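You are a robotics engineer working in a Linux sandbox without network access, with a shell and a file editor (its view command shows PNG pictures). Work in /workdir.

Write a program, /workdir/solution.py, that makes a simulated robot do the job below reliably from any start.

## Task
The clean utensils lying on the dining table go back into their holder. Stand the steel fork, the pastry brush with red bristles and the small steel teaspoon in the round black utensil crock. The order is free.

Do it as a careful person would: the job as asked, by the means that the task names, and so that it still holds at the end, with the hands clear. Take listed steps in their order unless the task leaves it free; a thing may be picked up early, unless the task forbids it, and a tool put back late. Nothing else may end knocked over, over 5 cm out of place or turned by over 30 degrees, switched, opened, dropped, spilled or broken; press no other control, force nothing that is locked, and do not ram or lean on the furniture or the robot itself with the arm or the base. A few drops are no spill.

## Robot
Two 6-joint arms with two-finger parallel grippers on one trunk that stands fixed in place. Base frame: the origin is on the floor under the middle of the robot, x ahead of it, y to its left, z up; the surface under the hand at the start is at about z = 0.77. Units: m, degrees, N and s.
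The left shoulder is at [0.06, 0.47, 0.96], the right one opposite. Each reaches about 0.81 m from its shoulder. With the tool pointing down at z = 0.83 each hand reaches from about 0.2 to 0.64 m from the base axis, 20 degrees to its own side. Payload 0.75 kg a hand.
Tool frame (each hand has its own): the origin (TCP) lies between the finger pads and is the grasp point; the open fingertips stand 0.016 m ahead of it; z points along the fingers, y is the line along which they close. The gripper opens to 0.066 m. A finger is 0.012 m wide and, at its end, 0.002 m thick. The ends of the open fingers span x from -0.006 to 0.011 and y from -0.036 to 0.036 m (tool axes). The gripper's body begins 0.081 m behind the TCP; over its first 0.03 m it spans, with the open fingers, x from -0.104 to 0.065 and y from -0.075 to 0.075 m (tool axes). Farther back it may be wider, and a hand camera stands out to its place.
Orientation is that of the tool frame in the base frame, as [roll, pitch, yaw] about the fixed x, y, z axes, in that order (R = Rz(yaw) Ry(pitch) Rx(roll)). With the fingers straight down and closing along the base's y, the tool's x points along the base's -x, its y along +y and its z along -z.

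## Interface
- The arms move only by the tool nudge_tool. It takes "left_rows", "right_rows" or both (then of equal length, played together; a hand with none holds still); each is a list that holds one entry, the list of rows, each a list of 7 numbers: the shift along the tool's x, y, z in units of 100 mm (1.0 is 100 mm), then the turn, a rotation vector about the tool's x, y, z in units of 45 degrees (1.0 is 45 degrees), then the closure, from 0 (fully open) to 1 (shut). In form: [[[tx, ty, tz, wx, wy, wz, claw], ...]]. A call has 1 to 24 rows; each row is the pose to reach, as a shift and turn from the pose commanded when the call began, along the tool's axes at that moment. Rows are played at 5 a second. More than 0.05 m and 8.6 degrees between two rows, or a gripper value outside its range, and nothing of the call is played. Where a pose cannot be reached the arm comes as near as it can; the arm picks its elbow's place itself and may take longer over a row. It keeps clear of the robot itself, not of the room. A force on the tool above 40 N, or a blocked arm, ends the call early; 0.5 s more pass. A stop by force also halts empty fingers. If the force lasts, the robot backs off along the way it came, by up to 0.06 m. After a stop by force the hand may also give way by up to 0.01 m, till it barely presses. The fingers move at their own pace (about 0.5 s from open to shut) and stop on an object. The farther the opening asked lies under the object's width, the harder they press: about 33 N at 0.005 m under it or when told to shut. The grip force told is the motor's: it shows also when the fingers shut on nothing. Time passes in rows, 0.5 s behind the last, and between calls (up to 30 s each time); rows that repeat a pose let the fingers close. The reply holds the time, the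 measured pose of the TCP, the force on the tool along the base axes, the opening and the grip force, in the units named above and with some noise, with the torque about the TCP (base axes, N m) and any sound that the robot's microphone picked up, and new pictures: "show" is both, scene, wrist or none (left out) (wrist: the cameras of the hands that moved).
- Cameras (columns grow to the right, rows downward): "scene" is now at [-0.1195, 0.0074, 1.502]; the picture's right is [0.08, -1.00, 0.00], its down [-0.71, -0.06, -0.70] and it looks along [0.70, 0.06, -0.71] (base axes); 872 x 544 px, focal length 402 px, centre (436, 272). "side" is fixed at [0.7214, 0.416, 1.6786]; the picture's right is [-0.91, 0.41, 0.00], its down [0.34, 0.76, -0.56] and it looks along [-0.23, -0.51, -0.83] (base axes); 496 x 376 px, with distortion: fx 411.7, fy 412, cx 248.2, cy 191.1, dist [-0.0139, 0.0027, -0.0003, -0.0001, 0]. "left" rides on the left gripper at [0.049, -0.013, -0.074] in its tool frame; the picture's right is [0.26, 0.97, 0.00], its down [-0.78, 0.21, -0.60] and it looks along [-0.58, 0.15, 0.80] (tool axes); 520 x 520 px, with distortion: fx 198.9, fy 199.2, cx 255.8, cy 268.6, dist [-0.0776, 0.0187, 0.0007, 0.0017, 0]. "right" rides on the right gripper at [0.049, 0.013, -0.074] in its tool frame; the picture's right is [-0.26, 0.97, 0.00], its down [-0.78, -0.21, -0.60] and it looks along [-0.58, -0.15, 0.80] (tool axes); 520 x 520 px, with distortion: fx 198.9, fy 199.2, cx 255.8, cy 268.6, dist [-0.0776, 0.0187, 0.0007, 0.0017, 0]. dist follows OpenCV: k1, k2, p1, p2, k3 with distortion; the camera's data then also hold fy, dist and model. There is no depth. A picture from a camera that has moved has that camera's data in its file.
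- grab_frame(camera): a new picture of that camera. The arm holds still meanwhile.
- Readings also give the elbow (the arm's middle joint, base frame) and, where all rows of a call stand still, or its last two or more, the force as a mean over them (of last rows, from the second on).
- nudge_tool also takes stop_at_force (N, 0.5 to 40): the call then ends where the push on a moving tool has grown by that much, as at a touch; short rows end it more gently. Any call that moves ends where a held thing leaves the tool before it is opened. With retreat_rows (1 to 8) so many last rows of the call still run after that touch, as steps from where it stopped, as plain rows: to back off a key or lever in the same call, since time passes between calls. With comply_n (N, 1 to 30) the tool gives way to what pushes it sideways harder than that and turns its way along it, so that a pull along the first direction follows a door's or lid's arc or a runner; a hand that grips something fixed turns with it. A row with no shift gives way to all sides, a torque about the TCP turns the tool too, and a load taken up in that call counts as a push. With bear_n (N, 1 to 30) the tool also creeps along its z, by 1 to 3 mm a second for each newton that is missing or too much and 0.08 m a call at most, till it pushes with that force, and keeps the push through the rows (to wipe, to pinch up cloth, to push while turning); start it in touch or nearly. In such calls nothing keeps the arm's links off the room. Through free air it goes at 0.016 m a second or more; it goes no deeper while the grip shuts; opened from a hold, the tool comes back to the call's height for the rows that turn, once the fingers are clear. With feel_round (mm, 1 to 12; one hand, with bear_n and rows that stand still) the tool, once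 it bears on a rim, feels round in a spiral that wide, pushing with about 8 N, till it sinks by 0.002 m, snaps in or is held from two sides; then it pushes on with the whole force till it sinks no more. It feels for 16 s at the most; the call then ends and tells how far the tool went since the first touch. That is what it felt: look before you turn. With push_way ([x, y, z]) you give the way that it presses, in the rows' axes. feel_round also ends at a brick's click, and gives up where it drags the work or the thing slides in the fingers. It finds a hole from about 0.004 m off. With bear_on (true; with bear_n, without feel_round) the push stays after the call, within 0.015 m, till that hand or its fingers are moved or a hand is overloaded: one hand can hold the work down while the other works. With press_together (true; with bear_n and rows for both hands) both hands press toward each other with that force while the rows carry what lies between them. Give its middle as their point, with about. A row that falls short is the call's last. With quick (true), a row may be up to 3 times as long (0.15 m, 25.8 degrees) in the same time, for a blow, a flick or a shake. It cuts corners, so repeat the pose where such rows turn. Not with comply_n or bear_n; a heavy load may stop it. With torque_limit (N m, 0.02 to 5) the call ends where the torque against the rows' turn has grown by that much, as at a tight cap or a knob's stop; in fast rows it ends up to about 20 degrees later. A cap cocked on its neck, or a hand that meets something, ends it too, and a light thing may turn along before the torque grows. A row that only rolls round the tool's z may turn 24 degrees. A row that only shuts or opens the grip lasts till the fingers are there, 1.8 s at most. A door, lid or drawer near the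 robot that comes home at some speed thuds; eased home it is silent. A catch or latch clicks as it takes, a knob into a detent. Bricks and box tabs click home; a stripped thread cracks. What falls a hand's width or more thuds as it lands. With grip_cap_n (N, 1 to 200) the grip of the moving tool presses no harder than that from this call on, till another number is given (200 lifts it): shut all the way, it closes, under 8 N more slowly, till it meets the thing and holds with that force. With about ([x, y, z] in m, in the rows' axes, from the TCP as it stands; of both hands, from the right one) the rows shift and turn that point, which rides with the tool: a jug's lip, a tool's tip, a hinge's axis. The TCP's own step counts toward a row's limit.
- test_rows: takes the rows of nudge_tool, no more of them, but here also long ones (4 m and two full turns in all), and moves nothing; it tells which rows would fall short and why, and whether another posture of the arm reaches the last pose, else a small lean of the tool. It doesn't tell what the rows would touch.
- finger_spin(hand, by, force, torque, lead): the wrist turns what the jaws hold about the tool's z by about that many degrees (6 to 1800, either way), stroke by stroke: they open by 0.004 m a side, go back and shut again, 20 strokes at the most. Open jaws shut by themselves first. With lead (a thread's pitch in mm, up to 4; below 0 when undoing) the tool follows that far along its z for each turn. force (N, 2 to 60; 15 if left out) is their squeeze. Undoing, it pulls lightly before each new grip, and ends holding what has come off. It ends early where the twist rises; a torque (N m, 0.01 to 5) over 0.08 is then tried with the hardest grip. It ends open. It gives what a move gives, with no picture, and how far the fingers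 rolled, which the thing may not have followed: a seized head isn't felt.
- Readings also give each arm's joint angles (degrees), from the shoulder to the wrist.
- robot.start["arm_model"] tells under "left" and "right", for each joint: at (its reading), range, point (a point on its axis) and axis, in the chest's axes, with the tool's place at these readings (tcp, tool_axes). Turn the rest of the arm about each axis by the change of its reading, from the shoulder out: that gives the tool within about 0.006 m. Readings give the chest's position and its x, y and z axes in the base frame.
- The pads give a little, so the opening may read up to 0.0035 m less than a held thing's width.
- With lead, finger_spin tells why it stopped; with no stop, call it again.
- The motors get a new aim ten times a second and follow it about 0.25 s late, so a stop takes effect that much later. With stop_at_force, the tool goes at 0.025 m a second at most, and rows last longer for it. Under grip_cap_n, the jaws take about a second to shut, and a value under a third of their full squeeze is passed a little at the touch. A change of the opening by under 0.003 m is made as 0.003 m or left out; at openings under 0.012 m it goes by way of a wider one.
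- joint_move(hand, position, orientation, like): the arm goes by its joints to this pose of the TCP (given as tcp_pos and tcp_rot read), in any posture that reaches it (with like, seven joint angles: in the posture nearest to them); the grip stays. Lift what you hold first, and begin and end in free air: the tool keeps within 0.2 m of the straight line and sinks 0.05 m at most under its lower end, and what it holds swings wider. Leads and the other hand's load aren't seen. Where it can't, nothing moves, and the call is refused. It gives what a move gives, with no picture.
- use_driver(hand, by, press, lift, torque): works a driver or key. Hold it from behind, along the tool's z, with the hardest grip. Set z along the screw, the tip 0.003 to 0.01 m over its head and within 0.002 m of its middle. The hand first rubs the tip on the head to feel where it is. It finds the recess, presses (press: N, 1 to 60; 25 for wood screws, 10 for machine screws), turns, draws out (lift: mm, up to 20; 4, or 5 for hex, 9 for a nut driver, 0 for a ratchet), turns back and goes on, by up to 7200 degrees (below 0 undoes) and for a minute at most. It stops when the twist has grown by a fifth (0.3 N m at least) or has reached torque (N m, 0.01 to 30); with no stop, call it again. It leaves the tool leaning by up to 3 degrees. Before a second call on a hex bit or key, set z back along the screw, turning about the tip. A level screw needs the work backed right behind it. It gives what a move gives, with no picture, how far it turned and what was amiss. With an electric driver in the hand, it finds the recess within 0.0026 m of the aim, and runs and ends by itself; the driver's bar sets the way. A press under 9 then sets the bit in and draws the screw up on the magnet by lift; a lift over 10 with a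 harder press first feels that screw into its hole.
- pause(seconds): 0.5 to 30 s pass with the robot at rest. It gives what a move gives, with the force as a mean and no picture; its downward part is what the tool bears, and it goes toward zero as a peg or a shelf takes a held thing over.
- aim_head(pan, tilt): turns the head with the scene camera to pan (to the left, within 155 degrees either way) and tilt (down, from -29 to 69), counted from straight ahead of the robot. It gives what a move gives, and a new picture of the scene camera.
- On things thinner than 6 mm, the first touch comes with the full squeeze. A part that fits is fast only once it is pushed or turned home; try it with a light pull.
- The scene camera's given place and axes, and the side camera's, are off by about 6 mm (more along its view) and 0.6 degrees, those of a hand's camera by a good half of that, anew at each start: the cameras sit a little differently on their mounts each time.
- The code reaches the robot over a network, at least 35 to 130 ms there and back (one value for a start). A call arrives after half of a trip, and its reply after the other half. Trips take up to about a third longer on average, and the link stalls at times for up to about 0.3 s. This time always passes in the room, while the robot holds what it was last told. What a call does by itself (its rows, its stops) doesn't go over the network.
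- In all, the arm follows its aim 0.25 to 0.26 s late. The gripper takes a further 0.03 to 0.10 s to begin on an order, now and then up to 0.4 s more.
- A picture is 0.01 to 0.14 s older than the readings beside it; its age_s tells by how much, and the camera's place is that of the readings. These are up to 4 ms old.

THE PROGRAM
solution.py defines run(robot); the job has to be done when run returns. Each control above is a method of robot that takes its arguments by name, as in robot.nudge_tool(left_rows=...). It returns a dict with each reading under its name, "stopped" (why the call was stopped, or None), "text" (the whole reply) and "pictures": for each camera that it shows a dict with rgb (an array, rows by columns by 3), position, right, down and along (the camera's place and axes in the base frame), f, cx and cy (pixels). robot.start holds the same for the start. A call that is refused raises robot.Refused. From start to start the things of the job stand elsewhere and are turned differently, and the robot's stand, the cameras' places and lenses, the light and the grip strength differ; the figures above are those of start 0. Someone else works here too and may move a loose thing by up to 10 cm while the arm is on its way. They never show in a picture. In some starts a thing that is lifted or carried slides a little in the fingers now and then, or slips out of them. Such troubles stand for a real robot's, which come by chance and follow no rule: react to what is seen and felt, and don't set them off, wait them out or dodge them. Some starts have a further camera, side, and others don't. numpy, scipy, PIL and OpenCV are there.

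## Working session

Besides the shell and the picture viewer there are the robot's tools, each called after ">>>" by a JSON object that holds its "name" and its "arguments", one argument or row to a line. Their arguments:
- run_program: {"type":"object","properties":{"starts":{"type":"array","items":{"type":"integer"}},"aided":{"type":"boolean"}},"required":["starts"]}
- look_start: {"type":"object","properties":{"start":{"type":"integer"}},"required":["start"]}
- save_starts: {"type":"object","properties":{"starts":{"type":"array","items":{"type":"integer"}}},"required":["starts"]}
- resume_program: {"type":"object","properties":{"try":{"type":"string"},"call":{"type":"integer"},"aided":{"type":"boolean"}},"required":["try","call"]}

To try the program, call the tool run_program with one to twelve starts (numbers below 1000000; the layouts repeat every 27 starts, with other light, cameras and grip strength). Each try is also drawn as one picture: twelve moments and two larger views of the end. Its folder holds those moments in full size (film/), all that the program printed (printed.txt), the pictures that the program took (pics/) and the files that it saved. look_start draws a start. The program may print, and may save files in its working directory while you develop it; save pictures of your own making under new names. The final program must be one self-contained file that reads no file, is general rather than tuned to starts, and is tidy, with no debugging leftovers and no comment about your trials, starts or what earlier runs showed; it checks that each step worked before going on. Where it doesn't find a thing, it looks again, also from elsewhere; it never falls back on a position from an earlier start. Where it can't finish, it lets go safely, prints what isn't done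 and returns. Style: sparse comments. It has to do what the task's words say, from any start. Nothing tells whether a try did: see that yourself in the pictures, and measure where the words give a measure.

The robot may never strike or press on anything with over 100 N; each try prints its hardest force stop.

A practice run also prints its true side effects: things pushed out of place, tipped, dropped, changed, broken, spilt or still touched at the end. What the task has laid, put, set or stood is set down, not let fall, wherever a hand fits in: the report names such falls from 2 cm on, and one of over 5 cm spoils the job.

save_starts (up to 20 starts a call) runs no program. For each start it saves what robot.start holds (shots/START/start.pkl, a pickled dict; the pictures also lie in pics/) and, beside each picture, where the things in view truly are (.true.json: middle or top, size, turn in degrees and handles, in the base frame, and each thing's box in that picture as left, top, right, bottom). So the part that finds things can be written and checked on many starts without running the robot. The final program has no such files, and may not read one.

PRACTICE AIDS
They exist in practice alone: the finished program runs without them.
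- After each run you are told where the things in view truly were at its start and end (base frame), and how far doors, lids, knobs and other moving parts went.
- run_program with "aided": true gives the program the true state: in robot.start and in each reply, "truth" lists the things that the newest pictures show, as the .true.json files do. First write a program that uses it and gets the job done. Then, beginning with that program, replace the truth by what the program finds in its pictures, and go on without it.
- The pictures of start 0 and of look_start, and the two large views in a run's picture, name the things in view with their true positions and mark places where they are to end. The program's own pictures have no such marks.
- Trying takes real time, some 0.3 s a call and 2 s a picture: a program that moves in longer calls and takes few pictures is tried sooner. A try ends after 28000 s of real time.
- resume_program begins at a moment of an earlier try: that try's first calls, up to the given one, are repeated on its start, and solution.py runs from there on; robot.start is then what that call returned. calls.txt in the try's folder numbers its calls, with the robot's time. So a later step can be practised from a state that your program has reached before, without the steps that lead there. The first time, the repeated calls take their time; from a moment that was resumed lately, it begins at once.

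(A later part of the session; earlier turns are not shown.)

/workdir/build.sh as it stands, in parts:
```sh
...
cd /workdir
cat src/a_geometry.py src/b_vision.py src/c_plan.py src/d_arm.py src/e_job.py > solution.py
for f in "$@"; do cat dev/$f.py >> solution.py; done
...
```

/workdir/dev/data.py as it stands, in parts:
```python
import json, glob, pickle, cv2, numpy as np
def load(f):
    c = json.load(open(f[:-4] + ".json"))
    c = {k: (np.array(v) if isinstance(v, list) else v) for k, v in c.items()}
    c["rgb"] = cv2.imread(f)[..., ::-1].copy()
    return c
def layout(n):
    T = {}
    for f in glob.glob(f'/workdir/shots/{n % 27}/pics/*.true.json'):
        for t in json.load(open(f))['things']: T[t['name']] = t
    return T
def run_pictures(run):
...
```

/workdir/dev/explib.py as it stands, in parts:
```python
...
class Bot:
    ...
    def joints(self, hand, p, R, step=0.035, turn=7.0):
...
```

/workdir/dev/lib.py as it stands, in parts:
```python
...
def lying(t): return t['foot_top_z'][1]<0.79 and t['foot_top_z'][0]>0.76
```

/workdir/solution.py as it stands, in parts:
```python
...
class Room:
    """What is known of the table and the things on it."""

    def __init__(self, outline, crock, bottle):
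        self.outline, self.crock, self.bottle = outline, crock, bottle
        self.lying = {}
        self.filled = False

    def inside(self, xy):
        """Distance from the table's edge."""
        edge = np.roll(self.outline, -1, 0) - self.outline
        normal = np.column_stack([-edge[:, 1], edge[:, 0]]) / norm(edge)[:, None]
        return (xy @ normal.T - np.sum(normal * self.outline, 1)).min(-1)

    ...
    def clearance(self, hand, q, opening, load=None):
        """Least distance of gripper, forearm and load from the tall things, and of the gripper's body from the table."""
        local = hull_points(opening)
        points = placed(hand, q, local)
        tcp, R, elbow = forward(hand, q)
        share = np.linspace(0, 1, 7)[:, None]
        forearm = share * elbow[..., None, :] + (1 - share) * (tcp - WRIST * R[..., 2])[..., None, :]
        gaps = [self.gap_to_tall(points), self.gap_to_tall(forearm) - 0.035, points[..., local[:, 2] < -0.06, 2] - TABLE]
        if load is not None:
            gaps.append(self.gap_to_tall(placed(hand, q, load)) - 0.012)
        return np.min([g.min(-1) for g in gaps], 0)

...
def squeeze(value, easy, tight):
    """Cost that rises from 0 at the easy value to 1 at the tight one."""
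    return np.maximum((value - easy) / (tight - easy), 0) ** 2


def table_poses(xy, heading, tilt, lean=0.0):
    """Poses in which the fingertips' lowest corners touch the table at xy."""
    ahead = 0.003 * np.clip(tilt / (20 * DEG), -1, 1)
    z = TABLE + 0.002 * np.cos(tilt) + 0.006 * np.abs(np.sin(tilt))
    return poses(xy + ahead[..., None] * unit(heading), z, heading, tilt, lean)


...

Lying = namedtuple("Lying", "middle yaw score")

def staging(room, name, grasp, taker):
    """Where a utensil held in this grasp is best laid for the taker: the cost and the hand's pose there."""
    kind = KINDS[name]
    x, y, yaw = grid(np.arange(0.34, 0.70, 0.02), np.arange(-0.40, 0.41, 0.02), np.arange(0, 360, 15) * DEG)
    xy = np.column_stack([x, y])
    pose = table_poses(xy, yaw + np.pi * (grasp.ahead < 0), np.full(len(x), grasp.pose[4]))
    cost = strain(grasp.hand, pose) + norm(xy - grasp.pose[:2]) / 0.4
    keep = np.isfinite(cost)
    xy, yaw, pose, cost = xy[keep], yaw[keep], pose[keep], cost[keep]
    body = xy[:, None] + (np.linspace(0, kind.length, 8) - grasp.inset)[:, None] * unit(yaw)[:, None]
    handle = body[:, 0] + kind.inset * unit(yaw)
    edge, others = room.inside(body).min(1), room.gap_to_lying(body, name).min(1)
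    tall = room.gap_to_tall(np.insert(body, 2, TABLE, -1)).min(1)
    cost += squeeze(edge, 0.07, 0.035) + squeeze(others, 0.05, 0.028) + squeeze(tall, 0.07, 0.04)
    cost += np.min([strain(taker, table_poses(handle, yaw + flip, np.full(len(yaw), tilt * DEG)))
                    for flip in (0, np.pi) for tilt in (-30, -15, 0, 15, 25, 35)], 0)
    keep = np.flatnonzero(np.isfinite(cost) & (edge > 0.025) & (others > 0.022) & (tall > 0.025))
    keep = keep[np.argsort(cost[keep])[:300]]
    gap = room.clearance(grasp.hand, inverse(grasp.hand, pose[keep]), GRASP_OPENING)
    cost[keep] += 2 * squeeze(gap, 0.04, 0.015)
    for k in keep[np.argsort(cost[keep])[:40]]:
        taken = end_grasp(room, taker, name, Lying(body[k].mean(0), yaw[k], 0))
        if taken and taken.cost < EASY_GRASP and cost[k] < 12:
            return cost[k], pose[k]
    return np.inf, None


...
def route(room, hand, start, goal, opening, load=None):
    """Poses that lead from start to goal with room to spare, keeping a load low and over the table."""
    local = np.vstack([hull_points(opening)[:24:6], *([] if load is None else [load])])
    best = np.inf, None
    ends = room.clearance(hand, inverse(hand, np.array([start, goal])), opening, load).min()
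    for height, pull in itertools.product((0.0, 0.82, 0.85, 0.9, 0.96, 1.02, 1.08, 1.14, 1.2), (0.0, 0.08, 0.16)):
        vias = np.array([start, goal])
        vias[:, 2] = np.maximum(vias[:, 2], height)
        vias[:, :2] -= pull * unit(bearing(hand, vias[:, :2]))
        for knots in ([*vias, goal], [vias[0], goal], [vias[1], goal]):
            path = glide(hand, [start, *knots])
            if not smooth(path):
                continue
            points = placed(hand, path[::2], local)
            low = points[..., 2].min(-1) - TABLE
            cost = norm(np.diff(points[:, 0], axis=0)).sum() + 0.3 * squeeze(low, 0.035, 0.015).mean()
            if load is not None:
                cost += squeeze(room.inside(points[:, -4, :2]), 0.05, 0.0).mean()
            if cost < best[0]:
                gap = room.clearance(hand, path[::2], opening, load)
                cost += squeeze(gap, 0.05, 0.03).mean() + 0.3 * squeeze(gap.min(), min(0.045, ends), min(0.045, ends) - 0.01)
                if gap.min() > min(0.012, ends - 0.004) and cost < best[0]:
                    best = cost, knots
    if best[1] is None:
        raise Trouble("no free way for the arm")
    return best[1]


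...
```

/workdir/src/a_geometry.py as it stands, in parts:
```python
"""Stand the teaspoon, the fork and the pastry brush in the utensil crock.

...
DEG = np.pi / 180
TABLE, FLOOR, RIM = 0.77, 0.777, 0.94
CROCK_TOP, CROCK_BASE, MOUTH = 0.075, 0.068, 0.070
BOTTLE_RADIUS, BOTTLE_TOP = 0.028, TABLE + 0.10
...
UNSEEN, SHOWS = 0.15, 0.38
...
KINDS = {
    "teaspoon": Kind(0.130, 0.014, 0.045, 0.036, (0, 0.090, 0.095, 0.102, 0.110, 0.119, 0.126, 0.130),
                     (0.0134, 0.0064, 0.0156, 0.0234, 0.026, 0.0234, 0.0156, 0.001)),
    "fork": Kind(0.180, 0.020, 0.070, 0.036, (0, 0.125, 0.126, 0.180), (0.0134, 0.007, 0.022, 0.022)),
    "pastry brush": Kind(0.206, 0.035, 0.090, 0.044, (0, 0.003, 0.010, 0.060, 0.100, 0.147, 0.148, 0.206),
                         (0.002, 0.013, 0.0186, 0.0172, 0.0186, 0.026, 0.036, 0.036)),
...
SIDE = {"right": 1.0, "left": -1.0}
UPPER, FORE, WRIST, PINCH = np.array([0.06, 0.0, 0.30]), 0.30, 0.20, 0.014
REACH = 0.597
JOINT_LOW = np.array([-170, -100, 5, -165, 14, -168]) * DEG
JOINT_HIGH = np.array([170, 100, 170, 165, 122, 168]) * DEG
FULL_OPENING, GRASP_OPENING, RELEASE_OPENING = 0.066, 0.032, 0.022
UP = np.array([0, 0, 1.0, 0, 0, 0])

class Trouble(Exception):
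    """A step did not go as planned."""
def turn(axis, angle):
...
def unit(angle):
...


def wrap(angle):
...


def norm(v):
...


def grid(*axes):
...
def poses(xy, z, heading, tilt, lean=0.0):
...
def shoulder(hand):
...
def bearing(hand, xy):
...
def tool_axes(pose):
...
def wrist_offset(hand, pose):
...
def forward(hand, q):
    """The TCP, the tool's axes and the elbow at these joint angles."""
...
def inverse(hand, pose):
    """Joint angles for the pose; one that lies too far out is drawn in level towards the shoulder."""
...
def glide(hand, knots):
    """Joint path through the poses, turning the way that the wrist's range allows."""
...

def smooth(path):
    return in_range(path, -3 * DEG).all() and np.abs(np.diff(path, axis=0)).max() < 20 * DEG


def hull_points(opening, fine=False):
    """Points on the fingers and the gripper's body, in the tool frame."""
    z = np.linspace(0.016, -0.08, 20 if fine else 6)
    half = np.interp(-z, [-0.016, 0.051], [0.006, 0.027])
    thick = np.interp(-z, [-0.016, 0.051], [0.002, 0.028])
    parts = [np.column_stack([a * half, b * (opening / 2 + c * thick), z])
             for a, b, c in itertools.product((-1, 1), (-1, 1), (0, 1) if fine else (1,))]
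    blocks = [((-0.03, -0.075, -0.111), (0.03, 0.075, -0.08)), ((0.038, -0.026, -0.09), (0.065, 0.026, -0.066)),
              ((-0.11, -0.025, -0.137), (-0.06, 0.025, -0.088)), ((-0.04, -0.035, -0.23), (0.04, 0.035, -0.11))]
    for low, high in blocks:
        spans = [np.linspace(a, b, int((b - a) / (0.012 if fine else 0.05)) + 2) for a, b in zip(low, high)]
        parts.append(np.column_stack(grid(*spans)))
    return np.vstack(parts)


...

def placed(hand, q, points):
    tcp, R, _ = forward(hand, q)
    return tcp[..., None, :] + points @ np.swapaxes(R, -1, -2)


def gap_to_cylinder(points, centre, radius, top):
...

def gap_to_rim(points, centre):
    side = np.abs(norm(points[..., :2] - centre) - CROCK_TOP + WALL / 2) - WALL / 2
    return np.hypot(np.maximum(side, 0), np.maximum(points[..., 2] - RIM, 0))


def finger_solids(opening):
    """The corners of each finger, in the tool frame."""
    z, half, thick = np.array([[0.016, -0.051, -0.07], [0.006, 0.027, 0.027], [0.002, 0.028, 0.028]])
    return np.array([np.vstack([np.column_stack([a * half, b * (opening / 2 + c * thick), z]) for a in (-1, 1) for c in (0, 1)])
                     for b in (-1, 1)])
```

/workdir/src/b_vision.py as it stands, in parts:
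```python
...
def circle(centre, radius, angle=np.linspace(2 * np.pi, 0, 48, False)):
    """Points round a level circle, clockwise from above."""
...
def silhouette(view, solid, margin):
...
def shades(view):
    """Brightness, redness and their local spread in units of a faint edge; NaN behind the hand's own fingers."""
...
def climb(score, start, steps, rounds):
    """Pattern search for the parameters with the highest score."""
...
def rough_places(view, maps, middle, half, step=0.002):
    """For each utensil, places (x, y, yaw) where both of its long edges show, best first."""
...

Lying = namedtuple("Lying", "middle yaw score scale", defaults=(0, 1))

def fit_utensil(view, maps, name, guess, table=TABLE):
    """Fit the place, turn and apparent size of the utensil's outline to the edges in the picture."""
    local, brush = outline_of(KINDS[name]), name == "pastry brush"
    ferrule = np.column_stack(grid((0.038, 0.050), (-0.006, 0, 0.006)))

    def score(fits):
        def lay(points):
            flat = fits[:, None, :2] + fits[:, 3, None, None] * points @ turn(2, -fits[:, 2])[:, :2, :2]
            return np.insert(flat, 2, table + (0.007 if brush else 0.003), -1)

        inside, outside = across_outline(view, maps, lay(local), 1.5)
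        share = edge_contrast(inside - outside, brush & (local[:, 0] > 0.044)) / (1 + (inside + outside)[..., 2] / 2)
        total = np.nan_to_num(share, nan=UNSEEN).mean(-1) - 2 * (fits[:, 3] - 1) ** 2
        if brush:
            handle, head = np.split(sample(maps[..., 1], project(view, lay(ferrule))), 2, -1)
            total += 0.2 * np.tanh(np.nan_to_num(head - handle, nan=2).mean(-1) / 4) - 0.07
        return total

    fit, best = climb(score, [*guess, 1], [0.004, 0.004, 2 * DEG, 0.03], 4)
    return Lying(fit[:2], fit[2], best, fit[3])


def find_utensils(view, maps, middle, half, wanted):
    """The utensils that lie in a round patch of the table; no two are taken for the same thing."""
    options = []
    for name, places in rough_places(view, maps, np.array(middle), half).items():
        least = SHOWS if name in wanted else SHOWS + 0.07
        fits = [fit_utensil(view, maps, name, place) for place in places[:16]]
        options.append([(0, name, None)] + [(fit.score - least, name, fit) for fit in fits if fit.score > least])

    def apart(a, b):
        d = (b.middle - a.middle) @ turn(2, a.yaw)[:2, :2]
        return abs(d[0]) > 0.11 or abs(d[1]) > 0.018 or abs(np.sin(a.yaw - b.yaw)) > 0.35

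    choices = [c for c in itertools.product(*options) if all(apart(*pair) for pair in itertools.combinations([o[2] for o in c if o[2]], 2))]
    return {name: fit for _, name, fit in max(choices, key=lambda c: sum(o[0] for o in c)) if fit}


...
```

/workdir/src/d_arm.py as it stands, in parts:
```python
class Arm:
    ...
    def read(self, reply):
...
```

```bash
cd /workdir; python3 - <<'E'
s=open('src/a_geometry.py').read()
a=s.index('def hull_points'); b=s.index('def placed')
fs=s[s.index('def finger_solids'):]
s=s[:s.index('def gap_to_rim')].rstrip()+'\n'
s=s[:a]+fs+'''

def hull_points(opening, spacing):
    """Points on the fingers and the gripper's body, in the tool frame."""
    corners = finger_solids(opening).reshape(8, 3, 3)
    parts = [np.linspace(corners[:, 0], corners[:, 1], int(0.15 / spacing)).reshape(-1, 3), corners[:, 2]]
    for low, high in GRIPPER_BLOCKS:
        parts.append(np.column_stack(grid(*[np.linspace(a, b, int((b - a) / spacing) + 2) for a, b in zip(low, high)])))
    return np.vstack(parts)


# inset: from the handle's end to the pinch; angle: from the fingers' direction forward to the head.
Hold = namedtuple("Hold", "name inset angle")


def load_points(hold):
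    """Points along the held utensil up to its head, in the tool frame."""
    s = np.linspace(0, KINDS[hold.name].length, 8) - hold.inset
    return [0, 0, PINCH] + s[:, None] * [-np.sin(hold.angle), 0, np.cos(hold.angle)]


'''+s[b:]
s=s.replace('''FULL_OPENING, GRASP_OPENING, RELEASE_OPENING = 0.066, 0.032, 0.022
''','''FULL_OPENING = 0.066
GRIPPER_BLOCKS = [((-0.03, -0.075, -0.111), (0.03, 0.075, -0.08)), ((0.038, -0.026, -0.09), (0.065, 0.026, -0.066)),
                  ((-0.11, -0.025, -0.137), (-0.06, 0.025, -0.088)), ((-0.04, -0.035, -0.23), (0.04, 0.035, -0.11))]
''')
s=s.replace('''def smooth(path):''','''def swing(start, goal):
    """Joint path that is straight in the joints."""
    return np.linspace(start, goal, int(np.abs(goal - start).max() / (3 * DEG)) + 3)


def smooth(path):''')
open('src/a_geometry.py','w').write(s)

s=open('src/b_vision.py').read()
s=s.replace('''        total = np.nan_to_num(share, nan=UNSEEN).mean(-1) - 2 * (fits[:, 3] - 1) ** 2
''','''        total = np.average(np.nan_to_num(share, nan=UNSEEN), -1, np.where(np.isnan(share), 0.4, 1)) - 2 * (fits[:, 3] - 1) ** 2
''')
s=s.replace('Lying = namedtuple("Lying", "middle yaw score scale", defaults=(0, 1))','Lying = namedtuple("Lying", "middle yaw score")')
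s=s.replace('''    fit, best = climb(score, [*guess, 1], [0.004, 0.004, 2 * DEG, 0.03], 4)
    return Lying(fit[:2], fit[2], best, fit[3])
''','''    (x, y, yaw, scale), best = climb(score, [*guess, 1], [0.004, 0.004, 2 * DEG, 0.03], 4)
    return Lying([x, y] + (1 - scale) * KINDS[name].length / 2 * unit(yaw), yaw, best)
''')
a=s.index('def find_utensils')
s=s[:a]+'''def find_utensils(view, room, middle, half, wanted):
    """The utensils that lie in a patch of the table; no two are taken for the same thing."""
    maps = shades(view)
    if "fingers" in view:
        clear = maps
    else:
        for centre, radius, top in ((room.crock, CROCK_TOP + 0.004, RIM), (room.bottle, 0.022, BOTTLE_TOP)):
            if centre is not None:
                maps[silhouette(view, np.vstack([circle([*centre, z], radius) for z in (TABLE, top)]), 1)] = np.nan
        top = silhouette(view, np.insert(np.minimum(room.outline, [0.92, 9]), 2, TABLE, -1), -2)
        clear = np.where(top[..., None], maps, np.nan)
    options = []
    for name, places in rough_places(view, clear, np.array(middle), half).items():
        options.append([(0, name, None)])
        for fit in (fit_utensil(view, maps, name, place) for place in places[:16]):
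            gain = fit.score - SHOWS - 0.07 * (name not in wanted)
            if name in room.lying:
                known = room.lying[name]
                gain += 0.05 * np.exp(-(norm(fit.middle - known.middle) / 0.04) ** 2) * max(np.cos(fit.yaw - known.yaw), 0.5)
            if gain > 0:
                options[-1].append((gain, name, fit))

    def apart(a, b):
        d = (b.middle - a.middle) @ turn(2, a.yaw)[:2, :2]
        return abs(d[0]) > 0.11 or abs(d[1]) > 0.018 or abs(np.sin(a.yaw - b.yaw)) > 0.35

    def possible(choice):
        return all(apart(*pair) for pair in itertools.combinations([fit for _, _, fit in choice if fit], 2))

    best = max(filter(possible, itertools.product(*options)), key=lambda choice: sum(gain for gain, _, _ in choice))
    return {name: fit for _, name, fit in best if fit}
'''
open('src/b_vision.py','w').write(s)
E
cat > src/c_plan.py <<'E'


class Room:
    """What is known of the table and the things on it."""

    def __init__(self, outline):
        self.outline, self.crock, self.bottle = outline, None, None
        self.lying, self.standing, self.failed = {}, {}, []

    def inside(self, xy):
        """Distance from the table's edge."""
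        edge = np.roll(self.outline, -1, 0) - self.outline
        normal = np.column_stack([-edge[:, 1], edge[:, 0]]) / norm(edge)[:, None]
        return (xy @ normal.T - np.sum(normal * self.outline, 1)).min(-1)

    def gap_to_tall(self, points, crock=True):
        gap = np.ones(points.shape[:-1])
        if crock:
            top = max([RIM] + [FLOOR + KINDS[name].length for name in self.standing])
            gap = gap_to_cylinder(points, self.crock, CROCK_TOP + 0.2 * (top - RIM), top)
        if self.bottle is not None:
            gap = np.minimum(gap, gap_to_cylinder(points, self.bottle, BOTTLE_RADIUS, BOTTLE_TOP))
        return gap

    def gap_to_lying(self, xy, but):
        gap = np.ones(xy.shape[:-1])
        for name, thing in self.lying.items():
            if name != but:
                kind, d = KINDS[name], xy - thing.middle
                along = np.clip(d @ unit(thing.yaw), -kind.length / 2, kind.length / 2)
                width = np.interp(along + kind.length / 2, kind.stations, kind.widths)
                gap = np.minimum(gap, norm(d - along[..., None] * unit(thing.yaw)) - width / 2)
        return gap

    def clearance(self, hand, q, opening, hold=None, crock=True):
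        """Least distance of gripper, forearm and load from the tall things, and of the gripper's body from the table."""
        local = hull_points(opening, 0.045)
        points = placed(hand, q, local)
        tcp, R, elbow = forward(hand, q)
        forearm = np.linspace(elbow, tcp - WRIST * R[..., 2], 7, axis=-2)
        gaps = [self.gap_to_tall(points, crock), self.gap_to_tall(forearm) - 0.035, points[..., local[:, 2] < -0.06, 2] - TABLE]
        if hold:
            gaps.append(self.gap_to_tall(placed(hand, q, load_points(hold)), crock) - 0.012)
        return np.min([g.min(-1) for g in gaps], 0)


def squeeze(value, easy, tight):
    """Cost that rises from 0 at the easy value to 1 at the tight one."""
    return np.maximum((value - easy) / (tight - easy), 0) ** 2


def strain(hand, pose):
    """How awkward a pose is for the arm; infinite where it is out of reach."""
    q, reach = inverse(hand, pose), norm(wrist_offset(hand, pose))
    spare = np.minimum(q - JOINT_LOW, JOINT_HIGH - q).min(-1)
    cost = squeeze(reach, 0.555, REACH) + squeeze(spare, 20 * DEG, 4 * DEG) + 0.3 * (q[..., 5] / np.pi) ** 2
    return np.where((reach < REACH - 0.002) & (spare > 3 * DEG), cost, np.inf)


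Release = namedtuple("Release", "cost pose top wall")


def release(room, hand, hold):
    """How to set the held utensil on the crock's floor, already leaning towards a free part of the wall near its foot."""
    kind = KINDS[hold.name]
    drop, short = kind.length - hold.inset, kind.length < RIM - FLOOR
    heading, slant, offset = grid(np.arange(0, 360, 5) * DEG, np.array([-14, -10, 10, 14]) * DEG, (0.012, 0.018, 0.024))
    wall = heading + np.pi * (slant > 0)
    pinch = room.crock + (offset + drop * np.abs(np.sin(slant)))[:, None] * unit(wall)
    pose = poses(pinch, FLOOR + drop * np.cos(slant), heading, slant - hold.angle)
    cost = 0.6 * squeeze(offset, 0.024, 0.012) + (0.3 * squeeze(np.abs(slant), 14 * DEG, 10 * DEG) if short else 0)
    cost += squeeze(offset + min(kind.length, RIM - FLOOR) * np.abs(np.tan(slant)), 0.055, 0.062)
    for name, other in room.standing.items():
        cost += (3 if name == "teaspoon" else 1) * squeeze(np.abs(wrap(wall - other)), 110 * DEG, 60 * DEG)
    keep = norm(wrist_offset(hand, pose)) < REACH + 0.01
    pose, wall, cost = pose[keep], wall[keep], cost[keep]

    local = hull_points(kind.widths[3] + 0.01, 0.013) - [0, 0, PINCH]
    points = pose[:, None, :3] + local @ np.swapaxes(tool_axes(pose), 1, 2)
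    over_rim = np.abs(norm(points[..., :2] - room.crock) - (MOUTH + CROCK_TOP) / 2) < 0.010
    fall = np.where(over_rim, RIM + 0.005 - points[..., 2], 0).max(-1, initial=0.003)
    pose[:, 2] += fall
    cost += strain(hand, pose) + (fall / (0.02 if short else 0.025)) ** 2
    for k in np.argsort(cost)[:20]:
        if not np.isfinite(cost[k]) or fall[k] > 0.048:
            continue
        top = pose[k] + [*-0.008 * unit(wall[k]), RIM + 0.035 - FLOOR - fall[k], 0, 0, 0]
        path = glide(hand, [top, pose[k]])
        foot = placed(hand, path, load_points(hold))[:, -1]
        if smooth(path) and norm(foot[:, :2] - room.crock).max() < 0.04 and room.clearance(hand, path, 0.02, crock=False).min() > 0.02:
            return Release(cost[k], pose[k], top, wall[k])
    return None


def table_poses(xy, heading, tilt):
    """Poses in which the fingertips' lowest corners touch the table at xy."""
    ahead = 0.003 * np.clip(tilt / (20 * DEG), -1, 1)
    return poses(xy + ahead[..., None] * unit(heading), TABLE + 0.002 * np.cos(tilt) + 0.006 * np.abs(np.sin(tilt)), heading, tilt)


def table_strain(hand, pose):
    return strain(hand, pose) + squeeze(pose[..., 4], 10 * DEG, 42 * DEG) + squeeze(pose[..., 4], -20 * DEG, -40 * DEG)


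Grasp = namedtuple("Grasp", "cost hand pose hold")
CARRY_ANGLES = {way * np.pi / 2 - tilt * DEG: 0.0 for way in (1, -1) for tilt in range(-35, 41, 5)}


def standing_angles(room, hand, name):
    """The angles of a hold at the handle's end in which this hand can stand the utensil, with the cost of that."""
    releases = {a: release(room, hand, Hold(name, KINDS[name].inset, a)) for a in CARRY_ANGLES if abs(a) < 86 * DEG}
    return {angle: found.cost for angle, found in releases.items() if found}


def grasps(room, hand, name, thing, angles):
    """Grasps on the handle at these angles, best first: at its end, or near its middle if only to carry it."""
    kind, carry = KINDS[name], angles is CARRY_ANGLES
    insets = kind.balance * np.array([0.4, 0.7, 1.0, 1.3]) if carry else [kind.inset]
    inset, angle, skew = grid(insets, list(angles), np.arange(-4, 5) * (10 if carry else 3) * DEG)
    xy = thing.middle + (inset - kind.length / 2)[:, None] * unit(thing.yaw)
    pose = table_poses(xy, thing.yaw + skew + np.pi * (angle < 0), np.sign(angle) * np.pi / 2 - angle)
    cost = table_strain(hand, pose) + [angles[a] for a in angle] + (skew / ((15 if carry else 8) * DEG)) ** 2
    cost += 2 * carry * (inset / kind.balance - 1) ** 2
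    for other in room.failed:
        cost += 1.5 * (norm(pose[:, :2] - other[:2]) < 0.03) * (norm(wrap(pose[:, 3:] - other[3:])) < 15 * DEG)
    keep = np.flatnonzero(np.isfinite(cost))
    keep = keep[np.argsort(cost[keep])[:250]]
    inset, angle, pose, cost = inset[keep], angle[keep], pose[keep], cost[keep]
    gap = np.min([room.clearance(hand, inverse(hand, pose + z * UP), kind.opening) + z / 4 for z in (0, 0.08)], 0)
    fingers = pose[:, None, :2] + unit(pose[:, 3] + np.pi / 2)[:, None] * [[-1], [1]] * (kind.opening / 2 + 0.006)
    span = (np.linspace(0, kind.length, 8) - inset[:, None]) * np.sign(angle)[:, None]
    aligned = np.insert(pose[:, None, :2] + span[..., None] * unit(pose[:, 3])[:, None], 2, TABLE, -1)
    cost += 2 * squeeze(gap, 0.04, 0.018) + squeeze(room.gap_to_lying(fingers, name).min(-1), 0.012, 0.0)
    cost += squeeze(room.gap_to_tall(aligned).min(-1), 0.02, 0.0)
    return [Grasp(cost[k], hand, pose[k], Hold(name, inset[k], angle[k])) for k in np.argsort(cost) if gap[k] > 0.012]


def staging(room, grasp, taker, angles):
    """Where a utensil held in this grasp is best laid for the taker: the cost and the hand's pose there."""
    name, inset, angle = grasp.hold
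    kind = KINDS[name]
    x, y, yaw = grid(np.arange(0.34, 0.70, 0.02), np.arange(-0.46, 0.47, 0.02), np.arange(0, 360, 15) * DEG)
    xy = np.column_stack([x, y])
    pose = table_poses(xy, yaw + np.pi * (angle < 0), np.full(len(x), grasp.pose[4]))
    cost = strain(grasp.hand, pose) + norm(xy - grasp.pose[:2]) / 0.4
    keep = np.isfinite(cost)
    xy, yaw, pose, cost = xy[keep], yaw[keep], pose[keep], cost[keep]
    body = xy[:, None] + (np.linspace(0, kind.length, 8) - inset)[:, None] * unit(yaw)[:, None]
    edge, others = room.inside(body).min(1), room.gap_to_lying(body, name).min(1)
    tall = room.gap_to_tall(np.insert(body, 2, TABLE, -1)).min(1)
    cost += squeeze(edge, 0.08, 0.04) + squeeze(others, 0.055, 0.03) + squeeze(tall, 0.07, 0.04)
    keep = np.flatnonzero((edge > 0.025) & (others > 0.024) & (tall > 0.028))
    handle = body[keep, 0] + kind.inset * unit(yaw[keep])
    hoped = np.min([table_strain(taker, table_poses(handle, yaw[keep] + np.pi * (a < 0), np.full(len(keep), np.sign(a) * np.pi / 2 - a))) + extra
                    for a, extra in angles.items()], 0)
    order = np.argsort(cost[keep] + hoped)[:400]
    keep, hoped = keep[order], hoped[order]
    gap = room.clearance(grasp.hand, inverse(grasp.hand, pose[keep]), kind.opening)
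    cost[keep] += np.where(gap > 0.015, 2 * squeeze(gap, 0.04, 0.018), np.inf)
    best = np.inf, None
    for bound, k in sorted(zip(cost[keep] + hoped, keep))[:80]:
        if bound < best[0]:
            for taken in grasps(room, taker, name, Lying(body[k].mean(0), yaw[k], 0), angles)[:1]:
                best = min(best, (cost[k] + taken.cost, pose[k]), key=lambda option: option[0])
    return best


# taker is None if the grasping hand stands the utensil itself; angles are those of the hand that comes last.
Plan = namedtuple("Plan", "cost grasp taker angles")


def plan(room, name):
    """The easiest next step for a utensil: to stand it, or to lay it where it can be taken well."""
    thing = room.lying[name]
    takers = {hand: angles for hand in SIDE if (angles := standing_angles(room, hand, name))}
    plans = [Plan(g.cost, g, None, angles) for hand, angles in takers.items() for g in grasps(room, hand, name, thing, angles)[:1]]
    for hand, (taker, angles) in itertools.product(SIDE, takers.items()):
        options = {}
        for grasp in grasps(room, hand, name, thing, CARRY_ANGLES):
            options.setdefault((grasp.hold.angle > 0, round(grasp.pose[4] / (25 * DEG))), grasp)
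        for grasp in list(options.values())[:4]:
            if grasp.cost + RELAY_COST + min(angles.values()) < min([p.cost for p in plans], default=np.inf):
                plans.append(Plan(grasp.cost + RELAY_COST + staging(room, grasp, taker, angles)[0], grasp, taker, angles))
                if hand != taker and plans[-1].cost > 15:
                    cost = grasp.cost + 15 + staging(room, grasp, taker, CARRY_ANGLES)[0]
                    plans.append(Plan(cost, grasp, taker, CARRY_ANGLES))
    return min((p for p in plans if np.isfinite(p.cost)), key=lambda p: p.cost, default=None)


RELAY_COST = 2.0


def route(room, hand, start, goal, opening, hold=None):
    """A joint path from start to goal with room to spare, which keeps a load over the table."""
    local = np.vstack([finger_solids(opening)[:, 0], *([load_points(hold)] if hold else [])])
    ends = room.clearance(hand, inverse(hand, np.array([start, goal])), opening, hold).min()
    options = []
    for height, pull in itertools.product((0.0, 0.82, 0.85, 0.9, 0.96, 1.02, 1.08, 1.14, 1.2), (0.0, 0.08, 0.16)):
        vias = np.array([start, goal])
        vias[:, 2] = np.maximum(vias[:, 2], height)
        vias[:, :2] -= pull * unit(bearing(hand, vias[:, :2]))
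        for a, b in (vias, (vias[0], goal), (start, vias[1])):
            first, last = glide(hand, [start, a]), glide(hand, [b, goal])
            for middle in (glide(hand, [a, b]), swing(first[-1], last[0])):
                path = np.vstack([first, middle, last])
                if smooth(path):
                    points = placed(hand, path, local)
                    low = points[..., 2].min(-1) - TABLE
                    cost = norm(np.diff(points[:, [0, -1]], axis=0)).sum() / 2 + 0.3 * squeeze(low.min(), min(0.035, low[0], low[-1]), -0.0)
                    cost += 0.1 * squeeze(path[:, 4].min(), 25 * DEG, 14 * DEG)
                    if hold:
                        cost += squeeze(room.inside(points[:, -4, :2]), 0.08, 0.0).mean()
                    if low.min() > min(0.015, low[0], low[-1]) - 0.003:
                        options.append((cost, path))
    best = np.inf, None
    for cost, path in sorted(options, key=lambda option: option[0]):
        if cost < best[0]:
            gap = room.clearance(hand, path[::2], opening, hold)
            cost += 0.5 * squeeze(gap, 0.055, 0.03).mean() + 0.3 * squeeze(gap.min(), min(0.045, ends), min(0.045, ends) - 0.01)
            if gap.min() > min(0.012, ends - 0.004) and cost < best[0]:
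                best = cost, path
    if best[1] is None:
        raise Trouble("no free way for the arm")
    return best[1]
E
cat > tmp/p2.py <<'E'
exec(open('/workdir/dev/lib.py').read())
import time
rooms=pickle.load(open('/workdir/dev/rooms.pkl','rb'))
def mk(n):
    r=rooms[n]; T=layout(n)
    room=Room(r[0] if not isinstance(r,dict) else r['outline']); room.bottle=r[1] if not isinstance(r,dict) else r['bottle']
    room.crock=np.array(T['utensil crock']['centre'][:2])
    room.lying={k:Lying(np.array(T[k]['centre'][:2]),T[k]['yaw']*DEG,1) for k in KINDS}
    return room
if __name__=='__main__':
  for n in map(int,sys.argv[1:]):
    room=mk(n); print('== %d r %.3f'%(n,norm(room.crock-shoulder('right')[:2])))
    for name in KINDS:
        s='  %s '%name[:2]
        for _ in range(4):
            t0=time.time(); p=plan(room,name)
            if p is None: s+='NO PLAN'; break
            g=p.grasp; th=room.lying[name]
            s+='[%.1fs %s c%.1f/%.1f t%.0f b%.0f sk%.0f in%.0f'%(time.time()-t0,g.hand[0],p.cost,g.cost,g.pose[4]/DEG,g.hold.angle/DEG,wrap(g.pose[3]-th.yaw+np.pi*(g.hold.angle<0))/DEG,g.hold.inset*1000)
            park=np.array([0.27,-0.45*SIDE[g.hand],1.12,0,0,0])
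            try:
                route(room,g.hand,park,g.pose+0.09*UP,0.066)
                if p.taker:
                    c,pose=staging(room,g,p.taker,p.angles); yaw=pose[3]+np.pi*(g.hold.angle<0)
                    route(room,g.hand,g.pose+0.035*UP,pose+0.035*UP,0.012,g.hold)
                    room.lying[name]=Lying(pose[:2]+(KINDS[name].length/2-g.hold.inset)*unit(yaw),yaw,1); s+=' ->(%.2f %.2f %.0f)] '%(*room.lying[name].middle,wrap(yaw)/DEG)
                else:
                    r=release(room,g.hand,g.hold); q=inverse(g.hand,r.pose); foot=placed(g.hand,q,load_points(g.hold))[-1]
                    t0=time.time(); path=route(room,g.hand,g.pose+0.04*UP,r.top,0.012,g.hold)
                    s+='] rel c%.1f wall%.0f th%.0f lam%.0f off%.0f fall%.0f reach%.3f q%s %.1fs'%(r.cost,wrap(r.wall-bearing(g.hand,room.crock))/DEG,r.pose[4]/DEG,(r.pose[4]+g.hold.angle)/DEG,norm(foot[:2]-room.crock)*1000,(foot[2]-FLOOR)*1000,norm(wrist_offset(g.hand,r.pose)),np.round(q[3:]/DEG).astype(int),time.time()-t0)
                    room.standing[name]=r.wall; del room.lying[name]
                    route(room,g.hand,r.top,park,0.03)
                    break
            except Trouble as e: s+=' TROUBLE %s'%e; break
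        print(s,flush=True)
E
(python3 tmp/p2.py 0 1 2 3 4 5 6 7 8 9 10 11 12 13 > tmp/pa.txt 2>&1 &  python3 tmp/p2.py 14 15 16 17 18 19 20 21 22 23 24 25 26 > tmp/pb.txt 2>&1; wait); cat tmp/pa.txt tmp/pb.txt
```

```text
== 0 r 0.748
  te [0.4s l c10.8/0.0 t10 b-100 sk0 in45 ->(0.41 0.12 60)] [0.1s r c7.2/7.2 t15 b75 sk0 in14] rel c6.8 wall-13 th-65 lam10 off12 fall43 reach0.595 q[ -36   26 -139] 0.1s
  fo [0.4s r c5.0/2.1 t-30 b120 sk-10 in91 ->(0.54 -0.22 -60)] [0.2s r c0.7/0.7 t-25 b-65 sk0 in20] rel c0.6 wall147 th75 lam10 off24 fall18 reach0.551 q[-88  46 103] 0.1s
  pa [0.2s r c1.0/1.0 t-25 b-65 sk0 in35] rel c0.9 wall-143 th75 lam10 off24 fall7 reach0.565 q[  84   51 -100] 0.2s
== 1 r 0.669
  te [0.5s l c5.1/0.0 t5 b85 sk0 in45 ->(0.47 0.11 45)] [0.3s r c2.5/2.5 t30 b60 sk0 in14] rel c2.1 wall-23 th-50 lam10 off12 fall20 reach0.558 q[ -39   36 -128] 0.1s
  fo [0.8s r c2.9/0.0 t0 b-90 sk0 in70 ->(0.49 -0.13 -45)] [0.3s r c0.7/0.7 t-25 b-65 sk0 in20] rel c0.6 wall127 th75 lam10 off24 fall18 reach0.558 q[-80  72 105] 0.1s
  pa [0.4s l c4.6/1.8 t-30 b120 sk-10 in117 ->(0.50 0.04 75)] [0.3s r c0.3/0.3 t20 b70 sk0 in35] rel c0.2 wall-133 th-80 lam-10 off24 fall9 reach0.525 q[91 66 65] 0.2s
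== 2 r 0.752
  te [0.4s l c9.5/0.0 t-10 b-80 sk0 in45 ->(0.43 0.08 60)] [0.1s r c7.2/7.2 t15 b75 sk0 in14] rel c7.2 wall6 th-65 lam10 off12 fall43 reach0.595 q[ 20  21 158] 0.1s
  fo [0.7s r c3.1/0.2 t-25 b115 sk0 in70 ->(0.49 -0.13 -45)] [0.2s r c0.7/0.7 t-25 b-65 sk0 in20] rel c0.6 wall146 th75 lam10 off24 fall18 reach0.558 q[-86  47 101] 0.1s
  pa [0.1s r c4.2/4.2 t40 b50 sk3 in35] rel c1.4 wall-159 th-60 lam-10 off24 fall4 reach0.545 q[ 58  31 110] 0.2s
== 3 r 0.622
  te [0.9s l c5.3/0.0 t15 b75 sk0 in45 ->(0.46 0.02 0)] [0.4s r c2.5/2.5 t30 b60 sk0 in14] rel c2.0 wall51 th-50 lam10 off12 fall20 reach0.555 q[52 59 97] 0.2s
  fo [0.6s r c4.8/1.4 t35 b-125 sk0 in91 ->(0.44 -0.18 -75)] [0.4s r c0.5/0.5 t-25 b-65 sk0 in20] rel c0.4 wall-49 th55 lam-10 off24 fall11 reach0.560 q[-56  58  82] 0.1s
  pa [0.6s l c2.5/0.0 t-5 b95 sk0 in90 ->(0.47 0.09 45)] [0.4s r c0.2/0.2 t20 b70 sk0 in35] rel c0.1 wall166 th-80 lam-10 off24 fall9 reach0.373 q[-143   43  -24] 0.1s
== 4 r 0.607
  te [1.0s l c5.2/0.0 t-20 b-70 sk0 in45 ->(0.44 0.00 0)] [0.5s r c2.5/2.5 t30 b60 sk0 in14] rel c2.0 wall-55 th-50 lam10 off12 fall20 reach0.551 q[-53  62 -92] 0.1s
  fo [0.4s r c1.3/1.3 t-10 b-80 sk0 in20] rel c1.1 wall115 th90 lam10 off24 fall25 reach0.552 q[-89  91 115] 0.1s
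  pa [1.1s l c2.6/0.0 t-5 b-85 sk0 in90 ->(0.42 0.09 75)] [0.4s r c0.5/0.5 t20 b70 sk0 in35] rel c0.4 wall-160 th-80 lam-10 off24 fall9 reach0.371 q[132  47  30] 0.2s
== 5 r 0.601
  te [1.7s l c6.7/1.3 t-25 b115 sk-10 in45 ->(0.47 0.11 45)] [0.5s r c2.4/2.4 t30 b60 sk0 in14] rel c2.0 wall58 th-50 lam10 off12 fall20 reach0.550 q[53 65 90] 0.2s
  fo [0.8s l c6.6/3.5 t35 b-125 sk-20 in91 ->(0.50 0.08 75)] [0.5s r c0.5/0.5 t-30 b-60 sk0 in20] rel c0.1 wall-52 th50 lam-10 off24 fall3 reach0.552 q[-51  60  81] 0.2s
  pa [0.9s l c2.6/0.0 t-20 b-70 sk0 in90 ->(0.40 0.14 75)] [0.5s r c0.3/0.3 t20 b70 sk0 in35] rel c0.2 wall-162 th-80 lam-10 off24 fall9 reach0.360 q[136  47  27] 0.2s
== 6 r 0.696
  te [0.5s l c6.9/0.5 t30 b60 sk0 in45 ->(0.54 0.00 0)] [0.2s r c3.0/3.0 t30 b60 sk0 in14] rel c2.4 wall-13 th-50 lam10 off12 fall20 reach0.575 q[ -22   33 -151] 0.1s
  fo [0.3s r c0.8/0.8 t-25 b-65 sk0 in20] rel c0.6 wall-133 th75 lam10 off24 fall18 reach0.556 q[  82   64 -104] 0.1s
  pa [0.4s l c3.6/0.9 t30 b-120 sk0 in117 ->(0.50 0.04 75)] [0.2s r c0.4/0.4 t20 b70 sk0 in35] rel c0.3 wall132 th-80 lam-10 off24 fall9 reach0.555 q[-88  66 -72] 0.2s
== 7 r 0.580
  te [1.2s l c4.8/0.0 t10 b-100 sk0 in45 ->(0.45 0.14 60)] [0.5s r c2.5/2.5 t30 b60 sk0 in14] rel c2.0 wall69 th-50 lam10 off12 fall20 reach0.554 q[52 74 83] 0.2s
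  fo [0.5s r c0.4/0.4 t-25 b-65 sk0 in20] rel c0.3 wall-41 th55 lam-10 off24 fall11 reach0.505 q[-62  46  87] 0.2s
  pa [0.9s l c3.6/1.2 t30 b-120 sk0 in117 ->(0.50 0.00 90)] [0.5s r c0.3/0.3 t20 b70 sk0 in35] rel c0.1 wall-166 th-80 lam-10 off24 fall9 reach0.331 q[145  47  21] 0.2s
== 8 r 0.743
  te [0.4s l c9.5/0.0 t0 b90 sk0 in45 ->(0.43 0.07 45)] [0.2s r c6.6/6.6 t15 b75 sk0 in14] rel c6.6 wall18 th-65 lam10 off12 fall43 reach0.594 q[ 46  30 128] 0.2s
  fo [0.3s r c0.8/0.8 t-25 b-65 sk0 in20] rel c0.6 wall-147 th75 lam10 off24 fall18 reach0.547 q[  89   46 -105] 0.1s
  pa [0.3s l c1.5/1.5 t10 b80 sk0 in35] rel c1.1 wall-164 th-90 lam-10 off24 fall14 reach0.582 q[-123   28  -53] 0.1s
== 9 r 0.694
  te [0.5s l c6.1/0.0 t5 b85 sk0 in45 ->(0.46 0.04 0)] [0.2s r c2.9/2.9 t30 b60 sk0 in14] rel c2.4 wall-14 th-50 lam10 off12 fall20 reach0.574 q[ -24   34 -149] 0.1s
  fo [0.2s r c0.8/0.8 t-25 b-65 sk0 in20] rel c0.6 wall-134 th75 lam10 off24 fall18 reach0.551 q[  83   63 -105] 0.1s
  pa [0.6s r c2.5/2.5 t35 b55 sk6 in35] rel c0.3 wall136 th-65 lam-10 off24 fall5 reach0.548 q[-71  58 -85] 0.2s
== 10 r 0.526
  te [1.8s l c4.8/0.0 t-20 b-70 sk0 in45 ->(0.43 0.14 60)] [0.6s r c2.4/2.4 t30 b60 sk0 in14] rel c2.0 wall-92 th-50 lam10 off12 fall20 reach0.554 q[-48  92 -68] 0.1s
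  fo [0.6s r c0.4/0.4 t-30 b-60 sk0 in20] rel c0.1 wall33 th50 lam-10 off24 fall3 reach0.451 q[ 59  36 -83] 0.2s
  pa [0.6s r c1.0/1.0 t30 b60 sk-3 in35] rel c0.1 wall158 th-70 lam-10 off24 fall6 reach0.311 q[-117   43  -39] 0.2s
== 11 r 0.512
  te [1.4s l c4.9/0.0 t-20 b-70 sk0 in45 ->(0.43 0.18 75)] [0.8s r c2.8/2.8 t40 b50 sk0 in14] rel c0.8 wall-109 th-36 lam14 off18 fall16 reach0.556 q[-32  96 -61] 0.1s
  fo [2.8s l c8.9/4.6 t40 b-130 sk-20 in91 ->(0.46 0.18 -135)] [0.8s l c0.7/0.7 t-25 b-65 sk0 in20] rel c0.6 wall142 th75 lam10 off24 fall18 reach0.555 q[  86   52 -103] 0.1s
  pa [0.8s r c0.7/0.7 t25 b65 sk0 in35] rel c0.2 wall146 th-75 lam-10 off24 fall7 reach0.334 q[-103   59  -41] 0.1s
== 12 r 0.691
  te [0.6s l c10.9/5.1 t-30 b-60 sk-30 in45 ->(0.50 0.07 15)] [0.4s r c3.0/3.0 t30 b60 sk0 in14] rel c2.3 wall13 th-50 lam10 off12 fall20 reach0.570 q[ 24  32 149] 0.1s
  fo [0.4s l c1.3/1.3 t-10 b-80 sk0 in20] rel c1.1 wall-151 th90 lam10 off24 fall25 reach0.545 q[-116   48  126] 0.1s
  pa [0.8s l c3.1/0.0 t-15 b105 sk0 in90 ->(0.49 0.13 60)] [0.4s r c0.6/0.6 t30 b60 sk0 in35] rel c0.2 wall-132 th-70 lam-10 off24 fall6 reach0.558 q[75 64 81] 0.1s
== 13 r 0.572
  te [1.7s l c4.9/0.0 t-5 b95 sk0 in45 ->(0.44 0.11 30)] [0.5s r c2.4/2.4 t30 b60 sk0 in14] rel c2.0 wall-71 th-50 lam10 off12 fall20 reach0.551 q[-52  76 -81] 0.1s
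  fo [1.0s r c4.7/1.5 t30 b-120 sk-10 in91 ->(0.40 -0.14 -75)] [0.5s r c0.5/0.5 t-25 b-65 sk0 in20] rel c0.3 wall39 th55 lam-10 off24 fall11 reach0.494 q[ 63  43 -88] 0.1s
  pa [0.8s l c6.4/3.5 t35 b-125 sk-20 in117 ->(0.50 0.04 75)] [0.5s r c0.3/0.3 t20 b70 sk0 in35] rel c0.1 wall164 th-80 lam-10 off24 fall9 reach0.328 q[-141   49  -23] 0.2s
== 14 r 0.547
  te [1.7s l c4.8/0.0 t10 b-100 sk0 in45 ->(0.46 0.10 75)] [0.5s r c2.4/2.4 t30 b60 sk0 in14] rel c2.0 wall-81 th-50 lam10 off12 fall20 reach0.549 q[-50  83 -75] 0.1s
  fo [0.5s r c2.5/2.5 t-30 b-60 sk-6 in20] rel c0.1 wall29 th50 lam-10 off24 fall3 reach0.467 q[ 56  33 -76] 0.2s
  pa [0.6s r c0.5/0.5 t15 b75 sk0 in35] rel c0.2 wall164 th-85 lam-10 off24 fall12 reach0.299 q[-145   58  -18] 0.1s
== 15 r 0.470
  te [1.9s r c4.0/4.0 t40 b50 sk-6 in14] rel c0.8 wall-114 th-36 lam14 off18 fall16 reach0.521 q[-30  93 -54] 0.1s
  fo [0.7s r c1.2/1.2 t-10 b-80 sk0 in20] rel c1.1 wall106 th90 lam10 off24 fall25 reach0.472 q[-79 103 131] 0.1s
  pa [0.9s r c5.6/2.1 t35 b-125 sk10 in117 ->(0.45 -0.09 135)] [0.7s r c0.8/0.8 t-20 b-70 sk0 in35] rel c0.7 wall26 th60 lam-10 off24 fall10 reach0.371 q[  93   30 -113] 0.2s
== 16 r 0.725
  te [0.4s l c6.6/0.0 t-20 b110 sk0 in45 ->(0.40 0.12 75)] [0.2s r c4.1/4.1 t25 b65 sk0 in14] rel c3.9 wall15 th-55 lam10 off12 fall28 reach0.594 q[ 27  36 147] 0.2s
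  fo [0.2s r c0.8/0.8 t25 b65 sk0 in20] rel c0.5 wall-155 th-75 lam-10 off24 fall18 reach0.505 q[103  37  62] 0.2s
  pa [0.3s l c4.7/1.1 t30 b-120 sk0 in117 ->(0.48 0.04 75)] [0.2s r c1.1/1.1 t15 b75 sk0 in35] rel c1.0 wall135 th-85 lam-10 off24 fall12 reach0.569 q[-93  64 -72] 0.2s
== 17 r 0.685
  te [0.9s l c15.1/8.7 t35 b55 sk-40 in45 ->(0.41 -0.14 -60)] [0.3s r c2.8/2.8 t30 b60 sk0 in14] rel c2.2 wall16 th-50 lam10 off12 fall20 reach0.566 q[ 28  33 143] 0.1s
  fo [0.3s r c0.8/0.8 t20 b70 sk0 in20] rel c0.7 wall166 th-80 lam-10 off24 fall20 reach0.436 q[-140   36  -30] 0.1s
  pa [0.6s l c3.3/0.0 t-5 b-85 sk0 in90 ->(0.45 0.11 60)] [0.3s r c1.1/1.1 t20 b70 sk0 in35] rel c1.0 wall-129 th-80 lam-10 off24 fall9 reach0.557 q[86 70 72] 0.2s
== 18 r 0.655
  te [0.7s l c5.2/5.2 t20 b70 sk0 in14] rel c5.1 wall-14 th-60 lam10 off12 fall35 reach0.595 q[ 31  31 144] 0.1s
  fo [0.8s l c4.7/1.6 t35 b-125 sk-10 in91 ->(0.40 -0.04 90)] [0.5s r c0.4/0.4 t-30 b-60 sk0 in20] rel c0.0 wall16 th50 lam-10 off24 fall3 reach0.561 q[ 27  34 -36] 0.2s
  pa [0.4s l c0.3/0.3 t-25 b-65 sk0 in35] rel c0.2 wall-144 th75 lam10 off24 fall7 reach0.551 q[-87  50 104] 0.1s
== 19 r 0.543
  te [0.9s l c5.6/0.0 t15 b75 sk0 in45 ->(0.39 0.16 75)] [0.5s r c2.4/2.4 t30 b60 sk0 in14] rel c2.0 wall-85 th-50 lam10 off12 fall20 reach0.555 q[-49  87 -73] 0.1s
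  fo [0.6s r c1.1/1.1 t15 b75 sk0 in20] rel c0.8 wall160 th-85 lam-10 off24 fall23 reach0.309 q[-136   60  -22] 0.1s
  pa [0.9s l c2.8/0.1 t20 b-110 sk0 in90 ->(0.48 0.05 90)] [0.5s r c0.3/0.3 t-25 b-65 sk0 in35] rel c0.1 wall35 th55 lam-10 off24 fall3 reach0.462 q[ 67  38 -90] 0.2s
== 20 r 0.610
  te [1.0s l c5.5/0.0 t-10 b-80 sk0 in45 ->(0.45 0.14 75)] [0.4s r c2.7/2.7 t30 b60 sk0 in14] rel c2.0 wall-56 th-50 lam10 off12 fall20 reach0.555 q[-52  63 -93] 0.1s
  fo [1.2s l c7.4/3.5 t35 b-125 sk-20 in91 ->(0.44 0.12 75)] [0.5s r c0.5/0.5 t-25 b-65 sk0 in20] rel c0.3 wall54 th55 lam-10 off24 fall11 reach0.557 q[ 57  62 -86] 0.2s
  pa [0.7s l c3.2/0.5 t-25 b115 sk0 in117 ->(0.49 0.09 60)] [0.5s r c0.3/0.3 t25 b65 sk0 in35] rel c0.1 wall-166 th-75 lam-10 off24 fall7 reach0.366 q[139  37  28] 0.2s
== 21 r 0.695
  te [0.5s l c5.6/0.1 t-20 b-70 sk0 in45 ->(0.43 0.14 60)] [0.2s r c2.8/2.8 t30 b60 sk0 in14] rel c2.4 wall-14 th-50 lam10 off12 fall20 reach0.575 q[ -23   34 -149] 0.1s
  fo [0.5s r c3.4/0.4 t-25 b115 sk0 in91 ->(0.46 -0.12 120)] [0.3s r c0.7/0.7 t-25 b-65 sk0 in20] rel c0.6 wall-134 th75 lam10 off24 fall18 reach0.552 q[  83   63 -105] 0.2s
  pa [0.3s r c0.4/0.4 t15 b75 sk0 in35] rel c0.4 wall131 th-85 lam-10 off24 fall12 reach0.556 q[-93  69 -68] 0.1s
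== 22 r 0.515
  te [1.9s l c4.9/0.0 t-20 b110 sk0 in45 ->(0.43 0.13 45)] [0.6s r c2.4/2.4 t30 b60 sk0 in14] rel c2.0 wall97 th-50 lam10 off12 fall20 reach0.554 q[46 95 65] 0.1s
  fo [0.7s r c0.4/0.4 t-30 b-60 sk0 in20] rel c0.1 wall-33 th50 lam-10 off24 fall3 reach0.442 q[-60  36  85] 0.1s
  pa [0.9s l c4.2/1.6 t-30 b120 sk-10 in117 ->(0.47 0.09 60)] [0.7s r c0.3/0.3 t20 b70 sk0 in35] rel c0.2 wall-153 th-80 lam-10 off24 fall9 reach0.305 q[119  59  31] 0.1s
== 23 r 0.709
  te [0.4s l c5.8/0.2 t20 b-110 sk0 in45 ->(0.49 0.09 60)] [0.2s r c3.2/3.2 t30 b60 sk0 in14] rel c2.8 wall-15 th-50 lam10 off12 fall20 reach0.589 q[ -23   39 -150] 0.1s
  fo [0.2s r c1.0/1.0 t-25 b-65 sk0 in20] rel c0.6 wall-135 th75 lam10 off24 fall18 reach0.558 q[  83   61 -103] 0.2s
  pa [0.4s r c2.9/0.2 t-25 b115 sk0 in90 ->(0.47 -0.11 -45)] [0.2s r c0.5/0.5 t-25 b-65 sk0 in35] rel c0.3 wall135 th75 lam10 off24 fall7 reach0.558 q[-82  62 103] 0.2s
== 24 r 0.718
  te [0.4s l c6.7/0.0 t-10 b-80 sk0 in45 ->(0.44 0.05 15)] [0.2s r c3.8/3.8 t25 b65 sk0 in14] rel c3.6 wall-15 th-55 lam10 off12 fall28 reach0.587 q[ -28   33 -145] 0.1s
  fo NO PLAN
  pa [0.6s l c2.5/0.0 t-5 b95 sk0 in90 ->(0.47 0.09 45)] [0.2s r c0.3/0.3 t20 b70 sk0 in35] rel c0.2 wall-165 th-80 lam-10 off24 fall9 reach0.469 q[134  34  36] 0.2s
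== 25 r 0.505
  te [1.8s l c5.0/0.3 t-25 b115 sk0 in45 ->(0.46 0.10 75)] [0.6s r c2.4/2.4 t30 b60 sk0 in14] rel c2.0 wall-100 th-50 lam10 off12 fall20 reach0.552 q[-45  98 -63] 0.1s
  fo [0.6s r c0.9/0.9 t15 b75 sk0 in20] rel c0.8 wall150 th-85 lam-10 off24 fall23 reach0.308 q[-117   68  -29] 0.1s
  pa [0.6s r c0.8/0.8 t-25 b-65 sk0 in35] rel c0.1 wall35 th55 lam-10 off24 fall3 reach0.426 q[ 71  37 -96] 0.2s
== 26 r 0.553
  te [0.9s l c6.5/0.0 t-20 b110 sk0 in45 ->(0.44 0.02 75)] [1.2s r c3.1/3.1 t30 b60 sk0 in14] rel c2.0 wall-78 th-50 lam10 off12 fall20 reach0.548 q[-51  81 -77] 0.2s
  fo [0.6s r c0.9/0.9 t15 b75 sk0 in20] rel c0.8 wall162 th-85 lam-10 off24 fall23 reach0.312 q[-140   58  -20] 0.1s
  pa [0.7s l c2.1/2.1 t5 b85 sk0 in35] rel c1.4 wall169 th-95 lam-10 off24 fall16 reach0.579 q[146  28  32] 0.1s
```

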